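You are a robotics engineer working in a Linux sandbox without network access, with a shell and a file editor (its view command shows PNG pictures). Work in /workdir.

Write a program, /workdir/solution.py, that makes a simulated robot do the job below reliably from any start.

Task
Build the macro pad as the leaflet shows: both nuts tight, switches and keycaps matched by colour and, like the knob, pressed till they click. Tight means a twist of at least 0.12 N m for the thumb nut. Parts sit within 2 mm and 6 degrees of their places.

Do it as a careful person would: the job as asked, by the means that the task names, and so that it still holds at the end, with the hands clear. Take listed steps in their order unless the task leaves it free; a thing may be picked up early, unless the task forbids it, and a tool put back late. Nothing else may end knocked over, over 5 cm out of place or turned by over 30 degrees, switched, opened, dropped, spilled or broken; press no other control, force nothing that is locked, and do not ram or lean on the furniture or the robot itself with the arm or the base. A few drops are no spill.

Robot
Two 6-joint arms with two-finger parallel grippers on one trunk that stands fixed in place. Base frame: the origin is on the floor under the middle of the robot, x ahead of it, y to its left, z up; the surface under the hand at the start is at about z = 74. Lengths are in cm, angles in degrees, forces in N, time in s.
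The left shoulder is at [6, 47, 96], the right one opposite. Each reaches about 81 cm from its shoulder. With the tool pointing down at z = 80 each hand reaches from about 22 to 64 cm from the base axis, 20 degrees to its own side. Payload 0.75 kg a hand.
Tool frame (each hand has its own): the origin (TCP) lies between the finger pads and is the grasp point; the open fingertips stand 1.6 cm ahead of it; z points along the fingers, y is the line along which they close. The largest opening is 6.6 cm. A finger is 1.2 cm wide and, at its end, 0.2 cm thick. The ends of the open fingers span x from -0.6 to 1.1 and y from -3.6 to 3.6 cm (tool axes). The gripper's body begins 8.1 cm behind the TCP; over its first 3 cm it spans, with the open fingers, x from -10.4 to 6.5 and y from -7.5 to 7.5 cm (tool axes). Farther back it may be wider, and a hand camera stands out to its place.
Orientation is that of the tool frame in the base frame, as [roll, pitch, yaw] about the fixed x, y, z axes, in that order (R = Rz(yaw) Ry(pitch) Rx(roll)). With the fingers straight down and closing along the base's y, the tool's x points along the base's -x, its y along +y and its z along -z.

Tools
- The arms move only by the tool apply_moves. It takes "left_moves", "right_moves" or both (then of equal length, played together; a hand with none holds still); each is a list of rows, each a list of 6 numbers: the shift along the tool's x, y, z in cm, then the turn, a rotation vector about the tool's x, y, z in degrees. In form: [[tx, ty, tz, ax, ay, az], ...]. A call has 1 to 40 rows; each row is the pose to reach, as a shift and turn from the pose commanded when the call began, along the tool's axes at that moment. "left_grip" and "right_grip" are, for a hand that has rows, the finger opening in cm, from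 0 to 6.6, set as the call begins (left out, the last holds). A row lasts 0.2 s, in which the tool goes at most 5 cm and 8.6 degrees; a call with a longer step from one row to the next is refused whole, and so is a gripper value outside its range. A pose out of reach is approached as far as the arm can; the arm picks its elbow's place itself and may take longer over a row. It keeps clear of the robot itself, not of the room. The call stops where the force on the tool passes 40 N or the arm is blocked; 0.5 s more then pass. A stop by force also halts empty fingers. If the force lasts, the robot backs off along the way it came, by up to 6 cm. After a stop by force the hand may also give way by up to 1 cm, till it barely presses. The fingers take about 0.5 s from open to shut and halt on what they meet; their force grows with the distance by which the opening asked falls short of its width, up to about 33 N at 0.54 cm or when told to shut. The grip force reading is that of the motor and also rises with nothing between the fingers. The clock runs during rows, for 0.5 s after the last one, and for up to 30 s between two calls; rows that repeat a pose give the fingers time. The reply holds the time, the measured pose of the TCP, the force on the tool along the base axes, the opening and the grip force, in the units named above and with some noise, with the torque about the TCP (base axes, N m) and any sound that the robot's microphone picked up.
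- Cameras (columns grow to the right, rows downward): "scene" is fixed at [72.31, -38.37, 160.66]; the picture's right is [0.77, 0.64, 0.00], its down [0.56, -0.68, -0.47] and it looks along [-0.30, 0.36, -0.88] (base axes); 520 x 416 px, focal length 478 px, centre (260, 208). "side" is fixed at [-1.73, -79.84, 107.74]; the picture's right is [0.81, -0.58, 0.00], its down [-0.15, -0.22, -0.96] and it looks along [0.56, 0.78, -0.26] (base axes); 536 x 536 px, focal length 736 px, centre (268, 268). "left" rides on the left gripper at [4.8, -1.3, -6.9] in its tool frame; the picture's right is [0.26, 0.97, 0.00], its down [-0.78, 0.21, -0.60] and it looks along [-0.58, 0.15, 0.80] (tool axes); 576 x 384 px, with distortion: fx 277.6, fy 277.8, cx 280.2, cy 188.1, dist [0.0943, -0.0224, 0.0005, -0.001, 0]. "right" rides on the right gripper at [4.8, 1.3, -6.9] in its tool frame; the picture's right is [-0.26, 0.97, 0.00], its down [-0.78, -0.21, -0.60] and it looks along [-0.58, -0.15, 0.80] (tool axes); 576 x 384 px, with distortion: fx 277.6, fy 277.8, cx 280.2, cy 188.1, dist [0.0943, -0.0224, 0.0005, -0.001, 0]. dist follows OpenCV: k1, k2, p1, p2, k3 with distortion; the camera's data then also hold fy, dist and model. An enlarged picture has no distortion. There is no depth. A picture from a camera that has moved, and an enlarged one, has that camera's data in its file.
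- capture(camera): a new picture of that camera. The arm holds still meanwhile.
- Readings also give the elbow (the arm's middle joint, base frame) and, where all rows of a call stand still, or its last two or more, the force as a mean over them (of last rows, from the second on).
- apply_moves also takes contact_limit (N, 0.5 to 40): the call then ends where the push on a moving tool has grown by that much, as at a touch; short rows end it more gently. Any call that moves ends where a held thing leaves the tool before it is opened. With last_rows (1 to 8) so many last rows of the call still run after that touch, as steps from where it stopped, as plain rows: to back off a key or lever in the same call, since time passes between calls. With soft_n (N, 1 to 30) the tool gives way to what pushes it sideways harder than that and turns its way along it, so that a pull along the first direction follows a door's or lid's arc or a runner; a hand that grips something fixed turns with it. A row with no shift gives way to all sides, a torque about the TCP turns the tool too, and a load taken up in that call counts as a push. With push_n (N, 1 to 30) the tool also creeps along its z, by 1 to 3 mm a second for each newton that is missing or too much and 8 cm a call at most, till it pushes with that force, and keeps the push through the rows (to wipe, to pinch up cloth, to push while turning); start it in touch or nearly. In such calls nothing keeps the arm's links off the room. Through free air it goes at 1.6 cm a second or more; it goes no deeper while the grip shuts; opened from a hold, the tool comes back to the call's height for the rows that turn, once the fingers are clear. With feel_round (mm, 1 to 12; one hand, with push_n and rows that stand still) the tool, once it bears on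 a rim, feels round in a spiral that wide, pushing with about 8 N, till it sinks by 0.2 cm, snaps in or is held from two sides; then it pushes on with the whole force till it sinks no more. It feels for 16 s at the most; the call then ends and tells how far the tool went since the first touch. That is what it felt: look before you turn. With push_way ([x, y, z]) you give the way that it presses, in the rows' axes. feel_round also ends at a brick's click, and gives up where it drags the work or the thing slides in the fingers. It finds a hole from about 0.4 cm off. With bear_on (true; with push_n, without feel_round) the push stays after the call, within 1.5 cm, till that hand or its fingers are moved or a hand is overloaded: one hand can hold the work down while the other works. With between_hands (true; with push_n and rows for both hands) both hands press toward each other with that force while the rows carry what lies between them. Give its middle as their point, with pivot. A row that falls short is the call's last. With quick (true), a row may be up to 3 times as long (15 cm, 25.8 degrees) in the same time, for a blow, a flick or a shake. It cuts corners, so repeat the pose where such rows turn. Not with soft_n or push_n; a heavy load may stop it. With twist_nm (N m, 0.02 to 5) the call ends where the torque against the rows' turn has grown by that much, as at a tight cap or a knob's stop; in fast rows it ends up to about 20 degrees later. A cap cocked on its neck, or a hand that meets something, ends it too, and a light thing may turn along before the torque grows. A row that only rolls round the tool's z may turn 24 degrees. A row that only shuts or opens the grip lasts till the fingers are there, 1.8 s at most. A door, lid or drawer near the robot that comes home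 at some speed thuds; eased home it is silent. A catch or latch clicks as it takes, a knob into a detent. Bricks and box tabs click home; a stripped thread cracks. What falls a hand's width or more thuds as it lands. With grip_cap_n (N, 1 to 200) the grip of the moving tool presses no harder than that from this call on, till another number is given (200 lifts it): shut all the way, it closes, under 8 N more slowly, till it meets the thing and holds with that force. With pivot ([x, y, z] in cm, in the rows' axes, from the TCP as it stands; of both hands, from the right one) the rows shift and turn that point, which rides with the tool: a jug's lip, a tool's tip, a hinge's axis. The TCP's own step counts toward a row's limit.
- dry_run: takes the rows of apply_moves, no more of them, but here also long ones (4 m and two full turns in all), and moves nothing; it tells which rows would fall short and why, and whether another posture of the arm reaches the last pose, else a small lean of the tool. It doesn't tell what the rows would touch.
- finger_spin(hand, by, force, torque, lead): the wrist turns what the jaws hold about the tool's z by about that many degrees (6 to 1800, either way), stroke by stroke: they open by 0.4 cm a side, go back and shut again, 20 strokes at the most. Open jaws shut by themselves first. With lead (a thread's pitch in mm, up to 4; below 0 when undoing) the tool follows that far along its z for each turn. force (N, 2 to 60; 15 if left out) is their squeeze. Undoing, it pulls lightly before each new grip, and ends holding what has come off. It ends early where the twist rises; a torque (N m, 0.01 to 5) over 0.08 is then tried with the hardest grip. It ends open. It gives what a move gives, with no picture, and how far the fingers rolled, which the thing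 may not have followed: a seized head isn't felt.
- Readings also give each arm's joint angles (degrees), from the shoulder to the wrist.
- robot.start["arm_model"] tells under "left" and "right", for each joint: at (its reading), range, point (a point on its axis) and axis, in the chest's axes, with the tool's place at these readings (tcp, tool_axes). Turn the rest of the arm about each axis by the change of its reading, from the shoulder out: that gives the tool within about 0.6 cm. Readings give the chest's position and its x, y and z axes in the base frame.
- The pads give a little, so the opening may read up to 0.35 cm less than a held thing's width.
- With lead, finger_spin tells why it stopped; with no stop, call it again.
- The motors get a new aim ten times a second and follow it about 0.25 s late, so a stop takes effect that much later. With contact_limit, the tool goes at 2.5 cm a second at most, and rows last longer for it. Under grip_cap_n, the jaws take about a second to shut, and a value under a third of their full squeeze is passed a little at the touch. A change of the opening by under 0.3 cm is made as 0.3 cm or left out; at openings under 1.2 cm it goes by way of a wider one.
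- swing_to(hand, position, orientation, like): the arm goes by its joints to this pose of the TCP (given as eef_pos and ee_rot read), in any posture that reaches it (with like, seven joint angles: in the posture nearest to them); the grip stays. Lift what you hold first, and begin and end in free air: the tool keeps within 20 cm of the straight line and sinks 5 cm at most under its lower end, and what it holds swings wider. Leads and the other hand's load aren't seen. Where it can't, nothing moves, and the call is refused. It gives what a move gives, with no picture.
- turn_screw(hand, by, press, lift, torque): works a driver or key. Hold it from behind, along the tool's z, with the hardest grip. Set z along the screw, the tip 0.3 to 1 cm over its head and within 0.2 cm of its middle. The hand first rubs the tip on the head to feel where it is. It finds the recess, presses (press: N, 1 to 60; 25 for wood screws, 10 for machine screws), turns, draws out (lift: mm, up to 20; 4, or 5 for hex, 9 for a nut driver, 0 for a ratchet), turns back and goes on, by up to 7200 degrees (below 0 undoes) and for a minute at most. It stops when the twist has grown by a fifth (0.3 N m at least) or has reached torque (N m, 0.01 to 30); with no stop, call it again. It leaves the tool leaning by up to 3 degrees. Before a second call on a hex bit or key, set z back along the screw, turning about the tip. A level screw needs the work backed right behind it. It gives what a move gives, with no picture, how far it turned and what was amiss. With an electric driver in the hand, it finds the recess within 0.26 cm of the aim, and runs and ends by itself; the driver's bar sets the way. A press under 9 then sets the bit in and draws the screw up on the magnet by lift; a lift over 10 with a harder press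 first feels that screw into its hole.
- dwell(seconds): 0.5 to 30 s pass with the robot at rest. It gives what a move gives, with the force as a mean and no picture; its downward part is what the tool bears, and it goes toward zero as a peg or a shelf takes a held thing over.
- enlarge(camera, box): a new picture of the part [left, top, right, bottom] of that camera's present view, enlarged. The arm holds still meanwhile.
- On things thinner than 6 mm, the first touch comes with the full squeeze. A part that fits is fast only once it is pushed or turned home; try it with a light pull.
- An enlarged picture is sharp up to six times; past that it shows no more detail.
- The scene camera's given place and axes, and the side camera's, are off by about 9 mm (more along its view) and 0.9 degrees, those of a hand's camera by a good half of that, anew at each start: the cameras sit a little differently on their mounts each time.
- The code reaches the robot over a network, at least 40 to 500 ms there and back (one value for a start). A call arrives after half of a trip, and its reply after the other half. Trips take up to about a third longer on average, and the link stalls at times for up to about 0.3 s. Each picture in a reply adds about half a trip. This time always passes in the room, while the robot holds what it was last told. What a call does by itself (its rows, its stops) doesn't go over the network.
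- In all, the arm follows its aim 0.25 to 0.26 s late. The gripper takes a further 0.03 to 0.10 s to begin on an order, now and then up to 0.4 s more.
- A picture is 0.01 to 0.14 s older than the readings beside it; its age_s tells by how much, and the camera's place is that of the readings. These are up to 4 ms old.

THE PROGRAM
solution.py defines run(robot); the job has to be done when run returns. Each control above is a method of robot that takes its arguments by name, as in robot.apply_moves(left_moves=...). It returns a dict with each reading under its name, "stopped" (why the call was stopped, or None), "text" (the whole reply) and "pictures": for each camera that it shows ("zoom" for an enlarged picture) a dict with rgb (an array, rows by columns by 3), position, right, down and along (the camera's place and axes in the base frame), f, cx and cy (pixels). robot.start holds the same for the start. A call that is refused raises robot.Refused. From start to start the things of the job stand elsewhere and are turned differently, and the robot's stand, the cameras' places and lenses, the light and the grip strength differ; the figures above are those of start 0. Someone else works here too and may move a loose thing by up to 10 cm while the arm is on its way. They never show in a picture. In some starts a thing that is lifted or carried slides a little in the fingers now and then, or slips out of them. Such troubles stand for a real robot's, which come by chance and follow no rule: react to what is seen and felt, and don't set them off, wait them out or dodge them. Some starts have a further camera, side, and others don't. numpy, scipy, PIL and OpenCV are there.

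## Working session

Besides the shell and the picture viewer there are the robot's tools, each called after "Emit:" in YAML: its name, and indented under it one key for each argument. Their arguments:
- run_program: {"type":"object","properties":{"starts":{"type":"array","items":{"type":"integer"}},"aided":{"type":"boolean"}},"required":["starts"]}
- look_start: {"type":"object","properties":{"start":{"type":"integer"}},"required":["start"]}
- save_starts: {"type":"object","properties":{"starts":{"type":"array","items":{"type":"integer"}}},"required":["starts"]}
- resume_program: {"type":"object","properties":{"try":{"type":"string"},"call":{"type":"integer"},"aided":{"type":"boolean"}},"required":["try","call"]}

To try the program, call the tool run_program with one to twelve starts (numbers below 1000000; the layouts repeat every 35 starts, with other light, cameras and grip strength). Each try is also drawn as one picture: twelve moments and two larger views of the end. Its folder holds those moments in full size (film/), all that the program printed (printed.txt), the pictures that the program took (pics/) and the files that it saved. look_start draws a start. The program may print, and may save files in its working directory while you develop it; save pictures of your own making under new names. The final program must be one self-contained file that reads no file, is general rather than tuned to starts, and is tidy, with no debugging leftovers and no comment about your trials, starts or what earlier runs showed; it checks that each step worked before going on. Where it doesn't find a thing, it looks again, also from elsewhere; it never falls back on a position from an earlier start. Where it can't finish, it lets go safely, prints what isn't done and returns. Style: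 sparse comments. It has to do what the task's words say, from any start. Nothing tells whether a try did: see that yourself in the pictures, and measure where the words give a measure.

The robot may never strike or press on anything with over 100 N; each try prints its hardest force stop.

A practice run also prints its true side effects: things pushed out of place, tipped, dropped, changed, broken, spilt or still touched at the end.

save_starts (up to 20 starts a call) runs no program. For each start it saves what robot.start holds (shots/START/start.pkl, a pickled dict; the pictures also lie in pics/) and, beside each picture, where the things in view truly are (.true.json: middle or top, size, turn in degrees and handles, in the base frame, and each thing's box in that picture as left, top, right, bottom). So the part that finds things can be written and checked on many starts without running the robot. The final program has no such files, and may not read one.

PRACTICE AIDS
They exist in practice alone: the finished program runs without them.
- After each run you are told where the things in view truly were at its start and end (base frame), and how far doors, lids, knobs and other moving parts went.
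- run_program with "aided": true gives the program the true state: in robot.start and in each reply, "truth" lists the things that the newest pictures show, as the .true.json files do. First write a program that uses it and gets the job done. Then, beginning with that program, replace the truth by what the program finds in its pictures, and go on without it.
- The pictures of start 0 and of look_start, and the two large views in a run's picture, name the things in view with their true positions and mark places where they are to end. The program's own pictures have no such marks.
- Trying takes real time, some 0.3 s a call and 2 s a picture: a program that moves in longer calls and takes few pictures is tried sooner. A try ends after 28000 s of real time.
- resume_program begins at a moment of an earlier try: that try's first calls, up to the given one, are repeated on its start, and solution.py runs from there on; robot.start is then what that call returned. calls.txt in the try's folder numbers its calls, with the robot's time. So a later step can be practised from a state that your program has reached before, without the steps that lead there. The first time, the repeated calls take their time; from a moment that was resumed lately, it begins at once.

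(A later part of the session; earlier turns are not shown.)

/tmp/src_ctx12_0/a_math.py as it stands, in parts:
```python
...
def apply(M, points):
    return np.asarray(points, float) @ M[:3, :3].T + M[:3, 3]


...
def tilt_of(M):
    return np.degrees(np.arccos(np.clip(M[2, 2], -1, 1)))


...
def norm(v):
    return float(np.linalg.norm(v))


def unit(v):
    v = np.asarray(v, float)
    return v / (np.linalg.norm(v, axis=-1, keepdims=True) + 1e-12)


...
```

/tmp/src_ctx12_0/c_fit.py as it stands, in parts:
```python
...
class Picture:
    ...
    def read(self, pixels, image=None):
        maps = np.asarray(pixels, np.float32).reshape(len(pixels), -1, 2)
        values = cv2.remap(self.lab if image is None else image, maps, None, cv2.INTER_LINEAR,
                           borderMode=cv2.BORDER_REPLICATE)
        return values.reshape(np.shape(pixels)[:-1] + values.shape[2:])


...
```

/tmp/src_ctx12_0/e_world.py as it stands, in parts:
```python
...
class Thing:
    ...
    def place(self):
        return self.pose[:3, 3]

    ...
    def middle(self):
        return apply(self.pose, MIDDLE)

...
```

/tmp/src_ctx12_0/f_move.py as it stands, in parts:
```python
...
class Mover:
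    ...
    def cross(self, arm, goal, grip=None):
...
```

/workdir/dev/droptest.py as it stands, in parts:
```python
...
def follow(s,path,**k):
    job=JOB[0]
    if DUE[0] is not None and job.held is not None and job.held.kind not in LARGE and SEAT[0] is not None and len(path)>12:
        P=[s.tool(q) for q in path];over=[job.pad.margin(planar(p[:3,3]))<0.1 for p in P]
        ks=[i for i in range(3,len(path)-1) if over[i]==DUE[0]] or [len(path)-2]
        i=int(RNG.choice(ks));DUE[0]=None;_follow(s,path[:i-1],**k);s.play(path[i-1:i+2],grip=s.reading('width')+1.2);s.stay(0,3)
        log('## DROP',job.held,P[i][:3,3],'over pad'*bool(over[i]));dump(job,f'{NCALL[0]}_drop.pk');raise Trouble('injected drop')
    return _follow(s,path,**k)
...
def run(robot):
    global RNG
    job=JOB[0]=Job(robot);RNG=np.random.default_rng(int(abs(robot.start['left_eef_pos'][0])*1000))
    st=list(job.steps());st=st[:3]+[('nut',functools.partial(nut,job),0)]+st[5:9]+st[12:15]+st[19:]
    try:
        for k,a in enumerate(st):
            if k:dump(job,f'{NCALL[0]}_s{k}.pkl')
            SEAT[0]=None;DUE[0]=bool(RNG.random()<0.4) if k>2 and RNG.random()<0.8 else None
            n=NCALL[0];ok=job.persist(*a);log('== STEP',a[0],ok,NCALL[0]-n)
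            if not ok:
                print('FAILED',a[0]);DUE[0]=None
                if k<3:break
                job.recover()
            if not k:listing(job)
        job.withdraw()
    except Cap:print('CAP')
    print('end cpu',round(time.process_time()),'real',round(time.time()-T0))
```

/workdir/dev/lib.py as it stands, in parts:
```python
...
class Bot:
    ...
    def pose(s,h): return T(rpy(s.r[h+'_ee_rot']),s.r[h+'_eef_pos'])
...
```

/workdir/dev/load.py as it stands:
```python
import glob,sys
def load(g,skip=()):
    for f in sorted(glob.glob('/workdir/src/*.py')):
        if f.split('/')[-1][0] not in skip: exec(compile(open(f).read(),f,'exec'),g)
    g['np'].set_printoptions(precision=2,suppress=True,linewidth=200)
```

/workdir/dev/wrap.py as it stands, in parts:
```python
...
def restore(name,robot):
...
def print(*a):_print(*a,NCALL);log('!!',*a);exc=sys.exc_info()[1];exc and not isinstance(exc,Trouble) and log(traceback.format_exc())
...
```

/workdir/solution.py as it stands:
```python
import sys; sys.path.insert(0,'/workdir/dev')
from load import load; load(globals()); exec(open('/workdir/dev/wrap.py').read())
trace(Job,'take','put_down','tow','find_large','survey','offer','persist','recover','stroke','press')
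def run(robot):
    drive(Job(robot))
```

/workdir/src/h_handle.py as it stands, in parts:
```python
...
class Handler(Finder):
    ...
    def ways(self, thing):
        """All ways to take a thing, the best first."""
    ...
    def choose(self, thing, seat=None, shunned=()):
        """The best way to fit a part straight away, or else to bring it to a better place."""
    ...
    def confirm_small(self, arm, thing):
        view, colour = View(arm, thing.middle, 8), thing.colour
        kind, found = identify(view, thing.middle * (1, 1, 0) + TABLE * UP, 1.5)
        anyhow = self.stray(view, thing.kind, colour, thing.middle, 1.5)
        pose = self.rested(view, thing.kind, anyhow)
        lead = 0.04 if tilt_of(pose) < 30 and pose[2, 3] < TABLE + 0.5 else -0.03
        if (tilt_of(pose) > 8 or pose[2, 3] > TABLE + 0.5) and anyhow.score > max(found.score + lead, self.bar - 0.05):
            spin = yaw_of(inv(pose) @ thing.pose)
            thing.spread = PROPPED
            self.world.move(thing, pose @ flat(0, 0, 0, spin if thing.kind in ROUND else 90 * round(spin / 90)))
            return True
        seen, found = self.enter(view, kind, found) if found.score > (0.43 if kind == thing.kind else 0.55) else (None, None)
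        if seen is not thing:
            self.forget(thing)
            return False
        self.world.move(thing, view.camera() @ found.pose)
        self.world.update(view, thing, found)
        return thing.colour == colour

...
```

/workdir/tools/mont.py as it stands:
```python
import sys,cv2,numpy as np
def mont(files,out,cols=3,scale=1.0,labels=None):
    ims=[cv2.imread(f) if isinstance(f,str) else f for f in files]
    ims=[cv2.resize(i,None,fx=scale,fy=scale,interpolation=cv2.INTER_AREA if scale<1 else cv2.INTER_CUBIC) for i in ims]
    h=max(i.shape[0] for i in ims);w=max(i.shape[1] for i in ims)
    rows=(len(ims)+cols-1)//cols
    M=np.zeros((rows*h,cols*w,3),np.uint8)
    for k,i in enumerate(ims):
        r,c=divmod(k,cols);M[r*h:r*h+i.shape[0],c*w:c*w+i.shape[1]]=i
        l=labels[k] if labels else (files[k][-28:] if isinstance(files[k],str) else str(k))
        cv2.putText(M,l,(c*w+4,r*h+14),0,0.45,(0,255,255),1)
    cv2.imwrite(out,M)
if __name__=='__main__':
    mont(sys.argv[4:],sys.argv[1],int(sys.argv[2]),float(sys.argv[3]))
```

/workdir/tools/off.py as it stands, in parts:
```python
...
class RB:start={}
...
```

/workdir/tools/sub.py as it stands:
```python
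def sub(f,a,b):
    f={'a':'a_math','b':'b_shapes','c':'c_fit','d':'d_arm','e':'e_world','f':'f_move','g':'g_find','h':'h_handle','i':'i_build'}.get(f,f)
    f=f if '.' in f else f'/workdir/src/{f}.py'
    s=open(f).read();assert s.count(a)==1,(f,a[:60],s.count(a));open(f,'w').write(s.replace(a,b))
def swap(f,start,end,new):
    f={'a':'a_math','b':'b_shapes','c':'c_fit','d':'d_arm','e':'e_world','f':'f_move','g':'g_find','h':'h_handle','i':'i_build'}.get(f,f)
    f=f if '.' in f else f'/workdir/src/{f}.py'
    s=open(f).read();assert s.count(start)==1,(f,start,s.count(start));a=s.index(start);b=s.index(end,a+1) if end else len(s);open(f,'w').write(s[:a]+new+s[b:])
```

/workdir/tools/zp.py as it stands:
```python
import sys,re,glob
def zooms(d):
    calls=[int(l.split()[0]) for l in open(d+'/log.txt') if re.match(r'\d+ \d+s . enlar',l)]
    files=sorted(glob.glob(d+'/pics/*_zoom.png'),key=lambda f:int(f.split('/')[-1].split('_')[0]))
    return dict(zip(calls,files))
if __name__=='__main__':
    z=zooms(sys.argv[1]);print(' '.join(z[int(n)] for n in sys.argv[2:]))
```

```bash
cd /workdir && cat > /tmp/e3.py <<'EOF'
from sub import *
sub('h', """        lead = 0.04 if tilt_of(pose) < 30 and pose[2, 3] < TABLE + 0.5 else -0.03
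        if (tilt_of(pose) > 8 or pose[2, 3] > TABLE + 0.5) and anyhow.score > max(found.score + lead, self.bar - 0.05):
""", """        raised, beside = pose[2, 3] > TABLE + 0.5, np.cross(unit(apply(found.pose, MIDDLE)), apply(anyhow.pose, MIDDLE))
        rival = (found.score + (-0.03 if raised or tilt_of(pose) > 30 else 0.04)) * (norm(beside) < 0.9)
        if (raised or tilt_of(pose) > 8) and anyhow.score > max(rival, self.bar - 0.05):
""")
EOF
PYTHONPATH=tools python /tmp/e3.py; cat > /tmp/t1.py <<'EOF'
exec(open('/workdir/tools/off.py').read())
for d in sorted(glob.glob('runs/048_*')):
  seen=set()
  for f in sorted(glob.glob(d+'/*_s*.pkl'),key=lambda f:int(os.path.basename(f).split('_')[0])):
    job=restore(f,RB())
    for t in job.loose:
        if t.kind not in LARGE and t.spread is PROPPED and str(t) not in seen:
            seen.add(str(t));t0=time.time();t.failures=[]
            try:
                ws=job.ways(t) if t.place[0]<job.leaflet-2 else []
                w=job.choose(t) if ws else None
                print(f,t,t.middle.round(1),round(tilt_of(t.pose)),'n',len(ws),w and (w.arm.hand,w.angle,w.lean,round(w.cost,1),w.doubt,w.goal[:2,3]),round(time.time()-t0,1))
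            except Trouble as e:print(f,t,t.middle.round(1),e,len(ws))
EOF
python /tmp/t1.py
```

```text
runs/048_start142/619_s7.pkl red switch [25.5  3.1 74.8] 79 n 60 ('left', np.int64(300), 0, np.float64(7.1), 0.9, array([28.,  3.])) 0.3
runs/048_start150/968_s7.pkl red switch [48.4 17.1 76.8] 44 n 391 ('left', np.int64(90), -30, np.float64(3.1), 0.22, array([43., 17.])) 3.1
```

```bash
cd /workdir && python - <<'EOF'
s=open('dev/droptest.py').read()
s=s.replace("job.held is not None and job.held.kind not in LARGE and SEAT[0]","job.held is not None and SEAT[0]")
s=s.replace("st[5:9]+st[12:15]+st[19:]","st[5:8]+st[12:14]+st[19:]")
s=s.replace("if k>2 and RNG.random()<0.8 else None","if k and RNG.random()<(1 if a[0]=='the knob' else 0.6 if k<3 else 0.8) else None")
open('dev/droptest.py','w').write(s)
EOF
cp dev/droptest.py solution.py; python -c "
import ast;ast.parse(open('/workdir/solution.py').read())"; python tools/build.py --help 2>/dev/null | head -0; cat tools/build.py; cp dev/droptest.py solution.py; df -h /workdir | tail -1
```

```text
import glob,re
s='\n\n\n'.join(open(f).read().strip('\n') for f in sorted(glob.glob('/workdir/src/*.py')))+'\n'
assert 'log(' not in s.replace('np.log(','') and 'NCALL' not in s
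compile(s,'solution.py','exec');open('/workdir/solution.py','w').write(s);print(len(s.splitlines()),'lines; longest',max(map(len,s.splitlines())))
/dev/vda        252G   15G   67G  19% /
```

Emit:
run_program:
  starts: [206,207,208,209,210,211,212,213,214,215,216,217]

```text
start 206: the program ran to its end; ended at 2314 s after 1654 calls; force stops 0; side effects: none; picture: runs/050_start206/film.png
truly, at the start (base frame, cm): macro pad case middle [51.3, 15.2, 75.6], turned -85.0 degrees; circuit board middle [36.8, 10.0, 75.3], turned 111.0 degrees; switch plate middle [51.5, 35.3, 75.5], turned -79.0 degrees; thumb nut middle [34.8, 23.1, 74.5], turned 18.0 degrees; thumb nut middle [30.3, 9.5, 74.5], turned 12.0 degrees; pad switch middle [39.9, -2.6, 74.8], turned 10.0 degrees; pad switch middle [31.4, -4.1, 74.8], turned 62.0 degrees; pad switch middle [38.8, -8.5, 74.8], turned -148.0 degrees; pad switch middle [35.8, -13.8, 74.8], turned 178.0 degrees; pad switch middle [37.4, 1.3, 74.8], turned 70.0 degrees; pad switch middle [33.6, 0.7, 74.8], turned -8.0 degrees; pad switch middle [43.3, -5.7, 74.8], turned -115.0 degrees; pad keycap middle [50.0, -1.0, 74.6], turned -81.0 degrees; pad keycap middle [49.5, -4.5, 74.6], turned -83.0 degrees; pad keycap middle [47.0, -14.8, 74.6], turned -80.0 degrees; pad keycap middle [35.7, -18.3, 74.6], turned 4.0 degrees
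truly, at the end (base frame, cm): macro pad case middle [47.6, 16.3, 75.6], turned -92.0 degrees; circuit board middle [47.9, 16.2, 76.5], turned -92.0 degrees; switch plate middle [47.6, 16.3, 76.0], turned -93.0 degrees; thumb nut middle [47.9, 22.7, 77.3], turned 19.0 degrees; thumb nut middle [30.2, 9.6, 74.5], turned 13.0 degrees; pad switch middle [39.9, -2.6, 74.8], turned 10.0 degrees; pad switch middle [49.4, 20.1, 76.6], turned -2.0 degrees; pad switch middle [38.8, -8.5, 74.8], turned -148.0 degrees; pad switch middle [35.8, -13.8, 74.8], turned 178.0 degrees; pad switch middle [49.1, 14.9, 76.6], turned 88.0 degrees; pad switch middle [33.6, 0.7, 74.8], turned -8.0 degrees; pad switch middle [49.3, 17.5, 76.6], turned 177.0 degrees; pad keycap middle [50.0, -1.0, 74.6], turned -81.0 degrees; pad keycap middle [49.1, 14.9, 77.5], turned 178.0 degrees; pad keycap middle [47.0, -14.8, 74.6], turned -80.0 degrees; pad keycap middle [35.7, -18.3, 74.6], turned 4.0 degrees
the board: injected drop [115]
the plate: injected drop [177]
nut: injected drop [238]
the yellow switch: injected drop [278]
the red switch: injected drop [443]
the yellow cap: injected drop [527]
the knob: injected drop [701]
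the knob: the knob cannot be got hold of [852]
the knob: the knob does not enter its place [979]
the knob: the knob does not enter its place [1094]
the knob: the knob does not enter its place [1197]
the knob: the knob does not enter its place [1299]
the knob: the knob does not enter its place [1486]
the knob: the knob does not enter its place [1637]
FAILED the knob [1637]
end cpu 116 real 2297 [1654]

start 207: the program ran to its end; ended at 561 s after 285 calls; force stops 0; side effects: none; picture: runs/050_start207/film.png
truly, at the start (base frame, cm): macro pad case middle [44.9, 5.5, 75.6], turned 98.0 degrees; circuit board middle [33.8, 4.1, 75.3], turned -90.0 degrees; switch plate middle [51.2, 23.6, 75.5], turned -98.0 degrees; thumb nut middle [33.5, 13.2, 74.5], turned 139.0 degrees; thumb nut middle [43.1, -6.0, 74.5], turned 134.0 degrees; pad switch middle [46.4, -15.9, 74.8], turned -68.0 degrees; pad switch middle [28.3, -1.1, 74.8], turned -4.0 degrees; pad switch middle [38.3, -22.9, 74.8], turned -74.0 degrees; pad switch middle [44.6, -32.9, 74.8], turned 90.0 degrees; pad switch middle [33.9, -6.0, 74.8], turned -87.0 degrees; pad switch middle [50.1, -6.9, 74.8], turned 126.0 degrees; pad switch middle [40.6, -15.3, 74.8], turned -68.0 degrees; pad keycap middle [54.9, -0.6, 74.6], turned -94.0 degrees; pad keycap middle [50.3, -15.9, 74.6], turned -150.0 degrees; pad keycap middle [46.9, -19.9, 74.6], turned -114.0 degrees; pad keycap middle [38.4, -18.9, 74.6], turned 176.0 degrees
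truly, at the end (base frame, cm): macro pad case middle [39.9, 8.2, 75.6], turned 57.0 degrees; circuit board middle [39.7, 8.3, 76.5], turned 58.0 degrees; switch plate middle [42.6, 17.5, 75.6], turned -7.0 degrees; thumb nut middle [33.5, 13.2, 74.5], turned 139.0 degrees; thumb nut middle [43.1, -6.0, 74.5], turned 134.0 degrees; pad switch middle [46.4, -15.9, 74.8], turned -68.0 degrees; pad switch middle [28.3, -1.1, 74.8], turned -4.0 degrees; pad switch middle [38.3, -22.9, 74.8], turned -74.0 degrees; pad switch middle [44.6, -32.9, 74.8], turned 90.0 degrees; pad switch middle [33.9, -6.0, 74.8], turned -87.0 degrees; pad switch middle [50.1, -6.9, 74.8], turned 126.0 degrees; pad switch middle [40.6, -15.3, 74.8], turned -68.0 degrees; pad keycap middle [54.9, -0.6, 74.6], turned -94.0 degrees; pad keycap middle [50.3, -15.9, 74.6], turned -150.0 degrees; pad keycap middle [46.9, -19.9, 74.6], turned -114.0 degrees; pad keycap middle [38.4, -18.9, 74.6], turned 176.0 degrees
the board: injected drop [127]
the plate: injected drop [183]
the plate: the fingers do not get down beside the part [200]
the plate: the fingers do not get down beside the part [212]
the plate: the fingers do not get down beside the part [226]
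the plate: the fingers do not get down beside the part [239]
the plate: the fingers do not get down beside the part [254]
the plate: the fingers do not get down beside the part [268]
the plate: the fingers do not get down beside the part [281]
FAILED the plate [281]
end cpu 16 real 410 [285]

start 208: the program ran to its end; ended at 2976 s after 1901 calls; force stops 0; side effects: none; picture: runs/050_start208/film.png
truly, at the start (base frame, cm): macro pad case middle [56.3, 11.0, 75.6], turned 77.0 degrees; circuit board middle [40.3, 41.2, 76.2], turned 149.0 degrees; switch plate middle [46.1, 30.8, 75.5], turned -123.0 degrees; thumb nut middle [46.7, 3.2, 74.5], turned -163.0 degrees; thumb nut middle [46.9, 14.6, 74.5], turned -123.0 degrees; pad switch middle [39.7, 1.4, 74.8], turned -119.0 degrees; pad switch middle [32.2, 3.7, 74.8], turned 166.0 degrees; pad switch middle [42.5, -10.9, 74.8], turned 12.0 degrees; pad switch middle [31.0, -15.5, 74.8], turned -61.0 degrees; pad switch middle [36.6, 10.1, 74.8], turned -86.0 degrees; pad switch middle [41.0, -3.3, 74.8], turned -105.0 degrees; pad switch middle [45.4, -3.4, 74.8], turned -104.0 degrees; pad keycap middle [43.9, 10.3, 74.6], turned -74.0 degrees; pad keycap middle [50.5, -11.1, 74.6], turned -40.0 degrees; pad keycap middle [57.2, -10.9, 74.6], turned -25.0 degrees; pad keycap middle [46.7, -28.8, 74.6], turned -158.0 degrees
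truly, at the end (base frame, cm): macro pad case middle [45.3, 16.5, 75.6], turned -9.0 degrees; circuit board middle [45.3, 16.7, 76.5], turned -9.0 degrees; switch plate middle [45.3, 16.4, 76.0], turned -9.0 degrees; thumb nut middle [38.9, 17.5, 77.3], turned -152.0 degrees; thumb nut middle [32.7, 15.0, 74.5], turned -140.0 degrees; pad switch middle [39.7, 1.4, 74.8], turned -119.0 degrees; pad switch middle [41.7, 18.6, 76.6], turned 171.0 degrees; pad switch middle [42.5, -10.9, 74.8], turned 12.0 degrees; pad switch middle [31.0, -15.5, 74.8], turned -61.0 degrees; pad switch middle [46.8, 17.8, 76.6], turned -9.0 degrees; pad switch middle [41.0, -3.3, 74.8], turned -105.0 degrees; pad switch middle [44.3, 18.2, 76.6], turned -10.0 degrees; pad keycap middle [37.3, 4.5, 74.6], turned -26.0 degrees; pad keycap middle [46.8, 17.8, 77.5], turned -9.0 degrees; pad keycap middle [57.2, -10.9, 74.6], turned -25.0 degrees; pad keycap middle [46.7, -28.8, 74.6], turned -158.0 degrees
the plate: injected drop [268]
the plate: the pad is not where it was [290]
the yellow switch: injected drop [467]
the orange cap: injected drop [716]
the orange cap: the cap cannot be got hold of [867]
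the orange cap: the cap cannot be got hold of [1011]
the orange cap: the cap cannot be got hold of [1159]
the orange cap: the cap cannot be got hold of [1307]
the orange cap: the cap cannot be got hold of [1451]
the orange cap: the cap cannot be got hold of [1601]
the orange cap: the cap cannot be got hold of [1745]
FAILED the orange cap [1745]
the knob: injected drop [1777]
end cpu 135 real 2473 [1901]

start 209: the program ran to its end; ended at 1900 s after 1301 calls; force stops 0; side effects: none; picture: runs/050_start209/film.png
truly, at the start (base frame, cm): macro pad case middle [55.8, 10.4, 75.6], turned 101.0 degrees; circuit board middle [37.6, 21.0, 75.3], turned 11.0 degrees; switch plate middle [58.2, 31.1, 75.5], turned -82.0 degrees; thumb nut middle [47.9, 9.3, 74.5], turned 150.0 degrees; thumb nut middle [44.4, -4.6, 74.5], turned -11.0 degrees; pad switch middle [42.7, 9.5, 74.8], turned 1.0 degrees; pad switch middle [37.6, 2.3, 74.8], turned -96.0 degrees; pad switch middle [36.4, -13.5, 74.8], turned 175.0 degrees; pad switch middle [27.5, -14.1, 74.8], turned -96.0 degrees; pad switch middle [44.0, 2.5, 74.8], turned -87.0 degrees; pad switch middle [43.5, -11.4, 74.8], turned -120.0 degrees; pad switch middle [37.4, -8.3, 74.8], turned -85.0 degrees; pad keycap middle [50.1, -5.0, 74.6], turned 142.0 degrees; pad keycap middle [52.3, -10.6, 74.6], turned -52.0 degrees; pad keycap middle [45.7, -18.2, 74.6], turned -81.0 degrees; pad keycap middle [59.7, -27.0, 74.6], turned -86.0 degrees
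truly, at the end (base frame, cm): macro pad case middle [47.6, 14.4, 75.6], turned 45.0 degrees; circuit board middle [47.4, 14.6, 76.5], turned 45.0 degrees; switch plate middle [47.6, 14.4, 76.0], turned 45.0 degrees; thumb nut middle [43.1, 9.9, 77.3], turned 150.0 degrees; thumb nut middle [38.9, 5.4, 74.5], turned 21.0 degrees; pad switch middle [40.1, 7.8, 74.8], turned -8.0 degrees; pad switch middle [43.8, 12.8, 76.6], turned 45.0 degrees; pad switch middle [36.4, -13.5, 74.8], turned 175.0 degrees; pad switch middle [27.5, -14.1, 74.8], turned -96.0 degrees; pad switch middle [47.4, 16.5, 76.6], turned 45.0 degrees; pad switch middle [43.5, -11.4, 74.8], turned -120.0 degrees; pad switch middle [45.6, 14.6, 76.6], turned -135.0 degrees; pad keycap middle [50.1, -5.0, 74.6], turned 142.0 degrees; pad keycap middle [47.4, 16.5, 77.5], turned 135.0 degrees; pad keycap middle [45.7, -18.2, 74.6], turned -81.0 degrees; pad keycap middle [59.7, -27.0, 74.6], turned -86.0 degrees
the board: injected drop [172]
the board: the board does not enter its place [282]
the plate: injected drop [414]
the plate: the plate does not enter its place [538]
nut: injected drop [664]
the yellow switch: injected drop [732]
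the orange switch: injected drop [862]
the yellow cap: injected drop [1033]
the orange cap: injected drop [1108]
the knob: injected drop [1214]
end cpu 72 real 1732 [1301]

start 210: the program ran to its end; ended at 1568 s after 964 calls; force stops 0; side effects: none; picture: runs/050_start210/film.png
truly, at the start (base frame, cm): macro pad case middle [53.7, -0.1, 75.6], turned -90.0 degrees; circuit board middle [40.5, 14.6, 76.4], turned -151.0 degrees; switch plate middle [49.5, 21.2, 75.5], turned -79.0 degrees; thumb nut middle [38.1, -16.1, 74.5], turned 19.0 degrees; thumb nut middle [44.8, 3.1, 74.5], turned -123.0 degrees; pad switch middle [36.9, -3.9, 74.8], turned 94.0 degrees; pad switch middle [33.4, -11.2, 74.8], turned -12.0 degrees; pad switch middle [37.4, -19.8, 74.8], turned 108.0 degrees; pad switch middle [28.1, -28.8, 74.8], turned 131.0 degrees; pad switch middle [46.0, -18.9, 74.8], turned -119.0 degrees; pad switch middle [38.4, -11.8, 74.8], turned -106.0 degrees; pad switch middle [42.9, -22.5, 74.8], turned -66.0 degrees; pad keycap middle [43.6, -8.2, 74.6], turned -169.0 degrees; pad keycap middle [53.5, -17.5, 74.6], turned -151.0 degrees; pad keycap middle [49.8, -24.3, 74.6], turned -91.0 degrees; pad keycap middle [51.7, -28.2, 74.6], turned -98.0 degrees
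truly, at the end (base frame, cm): macro pad case middle [32.4, 5.2, 75.6], turned -21.0 degrees; circuit board middle [32.6, 5.4, 76.5], turned -21.0 degrees; switch plate middle [32.5, 5.2, 76.0], turned -21.0 degrees; thumb nut middle [26.5, 7.5, 77.3], turned 64.0 degrees; thumb nut middle [42.5, 8.5, 74.5], turned -120.0 degrees; pad switch middle [36.9, -3.9, 74.8], turned 94.0 degrees; pad switch middle [29.4, 8.0, 76.6], turned -21.0 degrees; pad switch middle [37.4, -19.8, 74.8], turned 108.0 degrees; pad switch middle [28.1, -28.8, 74.8], turned 131.0 degrees; pad switch middle [34.3, 6.2, 76.6], turned 70.0 degrees; pad switch middle [38.4, -11.8, 74.8], turned -106.0 degrees; pad switch middle [31.8, 7.1, 76.6], turned -21.0 degrees; pad keycap middle [43.6, -8.2, 74.6], turned -169.0 degrees; pad keycap middle [34.3, 6.2, 77.5], turned -21.0 degrees; pad keycap middle [49.8, -24.3, 74.6], turned -91.0 degrees; pad keycap middle [51.7, -28.2, 74.6], turned -98.0 degrees
the plate: injected drop [205]
the plate: the pad is not where it was [229]
nut: injected drop [432]
the yellow switch: injected drop [508]
the yellow cap: injected drop [746]
the orange cap: the arm does not get there [795]
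the orange cap: injected drop [830]
the knob: injected drop [899]
end cpu 66 real 1365 [964]

start 211: the program ran to its end; ended at 2525 s after 1441 calls; force stops 0; side effects: none; picture: runs/050_start211/film.png
truly, at the start (base frame, cm): macro pad case middle [46.1, 14.9, 75.6], turned -92.0 degrees; circuit board middle [38.8, 38.8, 76.3], turned 58.0 degrees; switch plate middle [47.7, 45.8, 75.5], turned -53.0 degrees; thumb nut middle [51.2, 29.0, 74.5], turned -119.0 degrees; thumb nut middle [31.7, 26.9, 74.5], turned -142.0 degrees; pad switch middle [32.2, 21.7, 74.8], turned -150.0 degrees; pad switch middle [36.3, 8.2, 74.8], turned -160.0 degrees; pad switch middle [23.3, 2.1, 74.8], turned 102.0 degrees; pad switch middle [29.5, 2.0, 74.8], turned -113.0 degrees; pad switch middle [36.2, 3.6, 74.8], turned -64.0 degrees; pad switch middle [43.4, 0.3, 74.8], turned -108.0 degrees; pad switch middle [43.0, -9.4, 74.8], turned -73.0 degrees; pad keycap middle [48.6, 4.1, 74.6], turned -168.0 degrees; pad keycap middle [41.6, -3.3, 74.6], turned -102.0 degrees; pad keycap middle [50.6, -6.3, 74.6], turned 174.0 degrees; pad keycap middle [45.5, -18.2, 74.6], turned -83.0 degrees
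truly, at the end (base frame, cm): macro pad case middle [46.0, 14.9, 75.6], turned -92.0 degrees; circuit board middle [46.3, 14.9, 76.5], turned -92.0 degrees; switch plate middle [46.0, 14.8, 76.0], turned -92.0 degrees; thumb nut middle [46.3, 21.3, 77.3], turned -106.0 degrees; thumb nut middle [34.8, 25.4, 74.5], turned -141.0 degrees; pad switch middle [32.2, 21.7, 74.8], turned -150.0 degrees; pad switch middle [47.8, 18.7, 76.6], turned 178.0 degrees; pad switch middle [23.3, 2.1, 74.8], turned 102.0 degrees; pad switch middle [29.5, 2.0, 74.8], turned -113.0 degrees; pad switch middle [47.6, 13.5, 76.6], turned -92.0 degrees; pad switch middle [43.4, 0.3, 74.8], turned -108.0 degrees; pad switch middle [47.7, 16.1, 76.6], turned -92.0 degrees; pad keycap middle [48.6, 4.1, 74.6], turned -168.0 degrees; pad keycap middle [47.6, 13.5, 77.5], turned 178.0 degrees; pad keycap middle [50.6, -6.3, 74.6], turned 174.0 degrees; pad keycap middle [45.5, -18.2, 74.6], turned -83.0 degrees
the board: injected drop [90]
nut: injected drop [179]
the orange switch: injected drop [292]
the red switch: injected drop [373]
the yellow cap: injected drop [473]
the orange cap: injected drop [569]
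the knob: injected drop [642]
the knob: the knob cannot be got hold of [775]
the knob: the knob cannot be got hold of [865]
the knob: the knob cannot be got hold of [965]
the knob: the knob cannot be got hold of [1075]
the knob: the knob cannot be got hold of [1201]
the knob: the knob cannot be got hold of [1307]
the knob: the knob cannot be got hold of [1435]
FAILED the knob [1435]
end cpu 283 real 2173 [1441]

start 212: the program ran to its end; ended at 2611 s after 1767 calls; force stops 0; side effects: none; picture: runs/050_start212/film.png
truly, at the start (base frame, cm): macro pad case middle [51.9, 11.2, 75.6], turned -91.0 degrees; circuit board middle [30.7, 8.7, 75.3], turned 61.0 degrees; switch plate middle [54.0, 28.3, 75.5], turned -92.0 degrees; thumb nut middle [41.6, 16.7, 74.5], turned 96.0 degrees; thumb nut middle [42.9, 9.4, 74.5], turned -58.0 degrees; pad switch middle [40.1, 2.6, 74.8], turned -173.0 degrees; pad switch middle [36.2, -4.4, 74.8], turned 39.0 degrees; pad switch middle [30.8, -1.3, 74.8], turned -119.0 degrees; pad switch middle [28.6, -10.7, 74.8], turned -52.0 degrees; pad switch middle [44.2, 5.3, 74.8], turned 153.0 degrees; pad switch middle [44.1, 1.0, 74.8], turned -111.0 degrees; pad switch middle [41.9, -8.3, 74.8], turned -87.0 degrees; pad keycap middle [43.6, -3.0, 74.6], turned -89.0 degrees; pad keycap middle [45.8, -10.6, 74.6], turned -177.0 degrees; pad keycap middle [42.9, -14.2, 74.6], turned -78.0 degrees; pad keycap middle [38.2, -8.9, 74.6], turned -98.0 degrees
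truly, at the end (base frame, cm): 
the yellow switch: injected drop [334]
the orange switch: injected drop [465]
the red switch: injected drop [650]
the yellow cap: injected drop [732]
the yellow cap: the cap is not in its place [846]
the yellow cap: something lies where the yellow cap was to go [928]
the yellow cap: the cap cannot be got hold of [1068]
the yellow cap: the cap cannot be got hold of [1203]
the yellow cap: the cap cannot be got hold of [1336]
the yellow cap: the cap cannot be got hold of [1466]
the yellow cap: the cap cannot be got hold of [1595]
FAILED the yellow cap [1595]
the knob: injected drop [1682]
end cpu 155 real 2417 [1767]

start 213: the program ran to its end; ended at 2365 s after 1514 calls; force stops 0; side effects: none; picture: runs/050_start213/film.png
truly, at the start (base frame, cm): macro pad case middle [53.6, 16.0, 75.6], turned -85.0 degrees; circuit board middle [41.7, 43.9, 76.2], turned -85.0 degrees; switch plate middle [50.5, 38.7, 75.5], turned -78.0 degrees; thumb nut middle [39.5, 7.7, 74.5], turned 111.0 degrees; thumb nut middle [47.1, 5.1, 74.5], turned -47.0 degrees; pad switch middle [42.1, -6.2, 74.8], turned 56.0 degrees; pad switch middle [38.8, 1.1, 74.8], turned -158.0 degrees; pad switch middle [33.7, -0.8, 74.8], turned -27.0 degrees; pad switch middle [37.3, -20.4, 74.8], turned -96.0 degrees; pad switch middle [38.1, 12.7, 74.8], turned -51.0 degrees; pad switch middle [51.1, -9.7, 74.8], turned -108.0 degrees; pad switch middle [46.8, -8.6, 74.8], turned -51.0 degrees; pad keycap middle [43.7, 12.0, 74.6], turned -73.0 degrees; pad keycap middle [48.0, -3.6, 74.6], turned -90.0 degrees; pad keycap middle [54.1, -1.4, 74.6], turned -5.0 degrees; pad keycap middle [45.3, -13.4, 74.6], turned -162.0 degrees
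truly, at the end (base frame, cm): macro pad case middle [45.4, 17.7, 75.6], turned -40.0 degrees; circuit board middle [45.6, 17.8, 76.5], turned -40.0 degrees; switch plate middle [45.4, 17.6, 76.0], turned -39.0 degrees; thumb nut middle [39.6, 7.8, 74.5], turned 111.0 degrees; thumb nut middle [40.5, 21.7, 77.3], turned -43.0 degrees; pad switch middle [42.1, -6.2, 74.8], turned 56.0 degrees; pad switch middle [43.4, 21.3, 76.6], turned 141.0 degrees; pad switch middle [33.7, -0.8, 74.8], turned -27.0 degrees; pad switch middle [37.3, -20.4, 74.8], turned -96.0 degrees; pad switch middle [47.4, 18.0, 76.6], turned -39.0 degrees; pad switch middle [51.1, -9.7, 74.8], turned -108.0 degrees; pad switch middle [45.4, 19.7, 76.6], turned 51.0 degrees; pad keycap middle [43.7, 12.0, 74.6], turned -73.0 degrees; pad keycap middle [47.4, 18.0, 77.5], turned -130.0 degrees; pad keycap middle [54.1, -1.4, 74.6], turned -5.0 degrees; pad keycap middle [45.3, -13.4, 74.6], turned -162.0 degrees
the board: injected drop [153]
the plate: injected drop [208]
the orange switch: injected drop [355]
the red switch: injected drop [439]
the yellow cap: injected drop [529]
the knob: injected drop [671]
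the knob: the knob does not enter its place [777]
the knob: the knob does not enter its place [891]
the knob: the knob does not enter its place [996]
the knob: the knob does not enter its place [1108]
the knob: the knob does not enter its place [1221]
the knob: the knob does not enter its place [1336]
the knob: the knob does not enter its place [1497]
FAILED the knob [1497]
end cpu 95 real 2430 [1514]

start 214: the program ran to its end; ended at 1184 s after 753 calls; force stops 0; side effects: none; picture: runs/050_start214/film.png
truly, at the start (base frame, cm): macro pad case middle [51.9, 19.6, 75.6], turned -110.0 degrees; circuit board middle [33.5, 33.4, 75.3], turned 172.0 degrees; switch plate middle [51.0, 38.3, 75.5], turned -85.0 degrees; thumb nut middle [42.6, 21.2, 74.5], turned -180.0 degrees; thumb nut middle [43.1, 13.5, 74.5], turned -38.0 degrees; pad switch middle [35.8, 8.8, 74.8], turned -103.0 degrees; pad switch middle [38.6, 2.2, 74.8], turned -118.0 degrees; pad switch middle [31.4, -8.9, 74.8], turned 126.0 degrees; pad switch middle [40.0, -5.2, 74.8], turned 57.0 degrees; pad switch middle [50.7, 6.1, 74.8], turned 63.0 degrees; pad switch middle [48.3, 2.5, 74.8], turned -102.0 degrees; pad switch middle [43.4, -2.4, 74.8], turned 94.0 degrees; pad keycap middle [55.3, 4.5, 74.6], turned -103.0 degrees; pad keycap middle [53.6, 0.8, 74.6], turned -94.0 degrees; pad keycap middle [62.3, -5.5, 74.6], turned -66.0 degrees; pad keycap middle [51.4, -14.5, 74.6], turned 124.0 degrees
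truly, at the end (base frame, cm): 
nut: injected drop [193]
the yellow switch: injected drop [257]
the orange switch: injected drop [382]
the red switch: injected drop [445]
the orange cap: injected drop [615]
the knob: injected drop [683]
end cpu 59 real 1110 [753]

start 215: the program ran to its end; ended at 349 s after 194 calls; force stops 0; side effects: none; picture: runs/050_start215/film.png
truly, at the start (base frame, cm): macro pad case middle [44.4, 3.0, 75.6], turned -99.0 degrees; circuit board middle [34.0, 9.4, 75.3], turned -108.0 degrees; switch plate middle [47.7, 29.0, 75.5], turned -77.0 degrees; thumb nut middle [44.3, 14.6, 74.5], turned 47.0 degrees; thumb nut middle [38.6, -8.3, 74.5], turned -85.0 degrees; pad switch middle [26.6, -2.2, 74.8], turned 75.0 degrees; pad switch middle [31.6, -9.3, 74.8], turned -97.0 degrees; pad switch middle [29.0, -14.6, 74.8], turned -56.0 degrees; pad switch middle [41.2, -16.8, 74.8], turned 26.0 degrees; pad switch middle [30.8, -3.6, 74.8], turned 57.0 degrees; pad switch middle [54.7, -8.7, 74.8], turned -115.0 degrees; pad switch middle [35.6, -17.0, 74.8], turned -95.0 degrees; pad keycap middle [36.7, -4.1, 74.6], turned -4.0 degrees; pad keycap middle [47.0, -8.7, 74.6], turned -103.0 degrees; pad keycap middle [41.5, -23.3, 74.6], turned -75.0 degrees; pad keycap middle [48.9, -22.3, 74.6], turned 11.0 degrees
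truly, at the end (base frame, cm): macro pad case middle [42.6, 9.8, 75.6], turned -114.0 degrees; circuit board middle [42.7, 6.8, 78.0], turned -109.0 degrees; switch plate middle [47.7, 29.0, 75.5], turned -77.0 degrees; thumb nut middle [51.4, 19.4, 74.5], turned 35.0 degrees; thumb nut middle [38.6, -8.3, 74.5], turned -85.0 degrees; pad switch middle [26.6, -2.2, 74.8], turned 75.0 degrees; pad switch middle [31.6, -9.3, 74.8], turned -97.0 degrees; pad switch middle [29.0, -14.6, 74.8], turned -56.0 degrees; pad switch middle [41.2, -16.8, 74.8], turned 26.0 degrees; pad switch middle [30.8, -3.6, 74.8], turned 57.0 degrees; pad switch middle [54.7, -8.7, 74.8], turned -115.0 degrees; pad switch middle [35.6, -17.0, 74.8], turned -95.0 degrees; pad keycap middle [36.7, -4.1, 74.6], turned -4.0 degrees; pad keycap middle [47.0, -8.7, 74.6], turned -103.0 degrees; pad keycap middle [41.5, -23.3, 74.6], turned -75.0 degrees; pad keycap middle [48.9, -22.3, 74.6], turned 11.0 degrees
the board: stopped in row 11 (left hand): the held thing left the tool; the commanded pose is now the [147]
the board: the pad is not where it was [154]
the board: the pad is not where it was [160]
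the board: the pad is not where it was [166]
the board: the pad is not where it was [172]
the board: the pad is not where it was [178]
the board: the pad is not where it was [184]
the board: the pad is not where it was [190]
FAILED the board [190]
end cpu 12 real 313 [194]

start 216: the program ran to its end; ended at 1816 s after 1205 calls; force stops 0; side effects: none; picture: runs/050_start216/film.png
truly, at the start (base frame, cm): macro pad case middle [54.9, 13.4, 75.6], turned -105.0 degrees; circuit board middle [40.5, 3.4, 75.3], turned 0.0 degrees; switch plate middle [48.9, 33.9, 75.5], turned -70.0 degrees; thumb nut middle [38.8, 20.1, 74.5], turned 65.0 degrees; thumb nut middle [43.8, 10.5, 74.5], turned -8.0 degrees; pad switch middle [27.9, 3.6, 74.8], turned 44.0 degrees; pad switch middle [32.1, 1.6, 74.8], turned 101.0 degrees; pad switch middle [27.5, -1.1, 74.8], turned 49.0 degrees; pad switch middle [45.6, -12.5, 74.8], turned 19.0 degrees; pad switch middle [43.0, -2.2, 74.8], turned -89.0 degrees; pad switch middle [50.3, -4.1, 74.8], turned -76.0 degrees; pad switch middle [50.9, -9.5, 74.8], turned -88.0 degrees; pad keycap middle [53.1, 1.6, 74.6], turned -45.0 degrees; pad keycap middle [49.2, 1.8, 74.6], turned -67.0 degrees; pad keycap middle [45.8, -7.8, 74.6], turned 142.0 degrees; pad keycap middle [46.8, -21.9, 74.6], turned 85.0 degrees
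truly, at the end (base frame, cm): macro pad case middle [47.1, 15.5, 75.6], turned -158.0 degrees; circuit board middle [47.2, 15.2, 76.5], turned -158.0 degrees; switch plate middle [47.1, 15.5, 76.0], turned -158.0 degrees; thumb nut middle [53.0, 17.9, 77.3], turned 66.0 degrees; thumb nut middle [33.2, 10.9, 74.5], turned -17.0 degrees; pad switch middle [27.9, 3.6, 74.8], turned 44.0 degrees; pad switch middle [51.3, 15.5, 76.6], turned -158.0 degrees; pad switch middle [27.5, -1.1, 74.8], turned 49.0 degrees; pad switch middle [45.6, -12.5, 74.8], turned 19.0 degrees; pad switch middle [46.5, 13.5, 76.6], turned 113.0 degrees; pad switch middle [50.3, -4.1, 74.8], turned -76.0 degrees; pad switch middle [48.9, 14.5, 76.6], turned 22.0 degrees; pad keycap middle [53.1, 1.6, 74.6], turned -45.0 degrees; pad keycap middle [46.5, 13.5, 77.5], turned 22.0 degrees; pad keycap middle [45.8, -7.8, 74.6], turned 142.0 degrees; pad keycap middle [46.8, -21.9, 74.6], turned 85.0 degrees
the board: injected drop [118]
the board: the board does not enter its place [232]
the board: the board does not enter its place [339]
the board: the board does not enter its place [450]
the board: stopped in row 17 (left hand): the held thing left the tool; the commanded pose is now the [473]
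nut: injected drop [575]
the yellow switch: injected drop [637]
the red switch: injected drop [854]
the yellow cap: injected drop [1011]
the knob: injected drop [1138]
end cpu 69 real 1691 [1205]

start 217: the program ran to its end; ended at 642 s after 318 calls; force stops 0; side effects: none; picture: runs/050_start217/film.png
truly, at the start (base frame, cm): macro pad case middle [52.7, 7.8, 75.6], turned -95.0 degrees; circuit board middle [40.5, 16.4, 75.3], turned 23.0 degrees; switch plate middle [53.3, 30.8, 75.5], turned -81.0 degrees; thumb nut middle [43.8, 2.7, 74.5], turned 91.0 degrees; thumb nut middle [44.4, -3.2, 74.5], turned -28.0 degrees; pad switch middle [38.0, 2.9, 74.8], turned 93.0 degrees; pad switch middle [40.7, -4.8, 74.8], turned -2.0 degrees; pad switch middle [34.3, -5.9, 74.8], turned -89.0 degrees; pad switch middle [39.8, -28.3, 74.8], turned 158.0 degrees; pad switch middle [59.3, 4.6, 74.8], turned -67.0 degrees; pad switch middle [50.0, -3.9, 74.8], turned -92.0 degrees; pad switch middle [41.9, -8.6, 74.8], turned -42.0 degrees; pad keycap middle [46.5, -9.1, 74.6], turned -78.0 degrees; pad keycap middle [53.4, -7.7, 74.6], turned -55.0 degrees; pad keycap middle [47.8, -18.0, 74.6], turned -113.0 degrees; pad keycap middle [56.0, -15.9, 74.6], turned 26.0 degrees
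truly, at the end (base frame, cm): macro pad case middle [39.1, 5.7, 75.6], turned -160.0 degrees; circuit board middle [39.3, 5.5, 76.5], turned -160.0 degrees; switch plate middle [44.3, 0.7, 74.2], turned -160.0 degrees; thumb nut middle [33.0, 11.7, 74.5], turned 34.0 degrees; thumb nut middle [44.4, -3.3, 74.5], turned -28.0 degrees; pad switch middle [27.9, 9.7, 74.8], turned 120.0 degrees; pad switch middle [40.7, -4.8, 74.8], turned -2.0 degrees; pad switch middle [34.3, -5.9, 74.8], turned -89.0 degrees; pad switch middle [39.8, -28.3, 74.8], turned 158.0 degrees; pad switch middle [59.3, 4.6, 74.8], turned -67.0 degrees; pad switch middle [50.0, -3.9, 74.8], turned -92.0 degrees; pad switch middle [41.9, -8.6, 74.8], turned -42.0 degrees; pad keycap middle [46.5, -9.1, 74.6], turned -78.0 degrees; pad keycap middle [53.4, -7.7, 74.6], turned -55.0 degrees; pad keycap middle [47.8, -18.0, 74.6], turned -113.0 degrees; pad keycap middle [56.0, -15.9, 74.6], turned 26.0 degrees
the plate: injected drop [207]
the plate: the fingers do not get down beside the part [228]
the plate: the fingers do not get down beside the part [240]
the plate: the fingers do not get down beside the part [255]
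the plate: the fingers do not get down beside the part [268]
the plate: the fingers do not get down beside the part [282]
the plate: the fingers do not get down beside the part [297]
the plate: the fingers do not get down beside the part [313]
FAILED the plate [313]
end cpu 20 real 496 [318]
```

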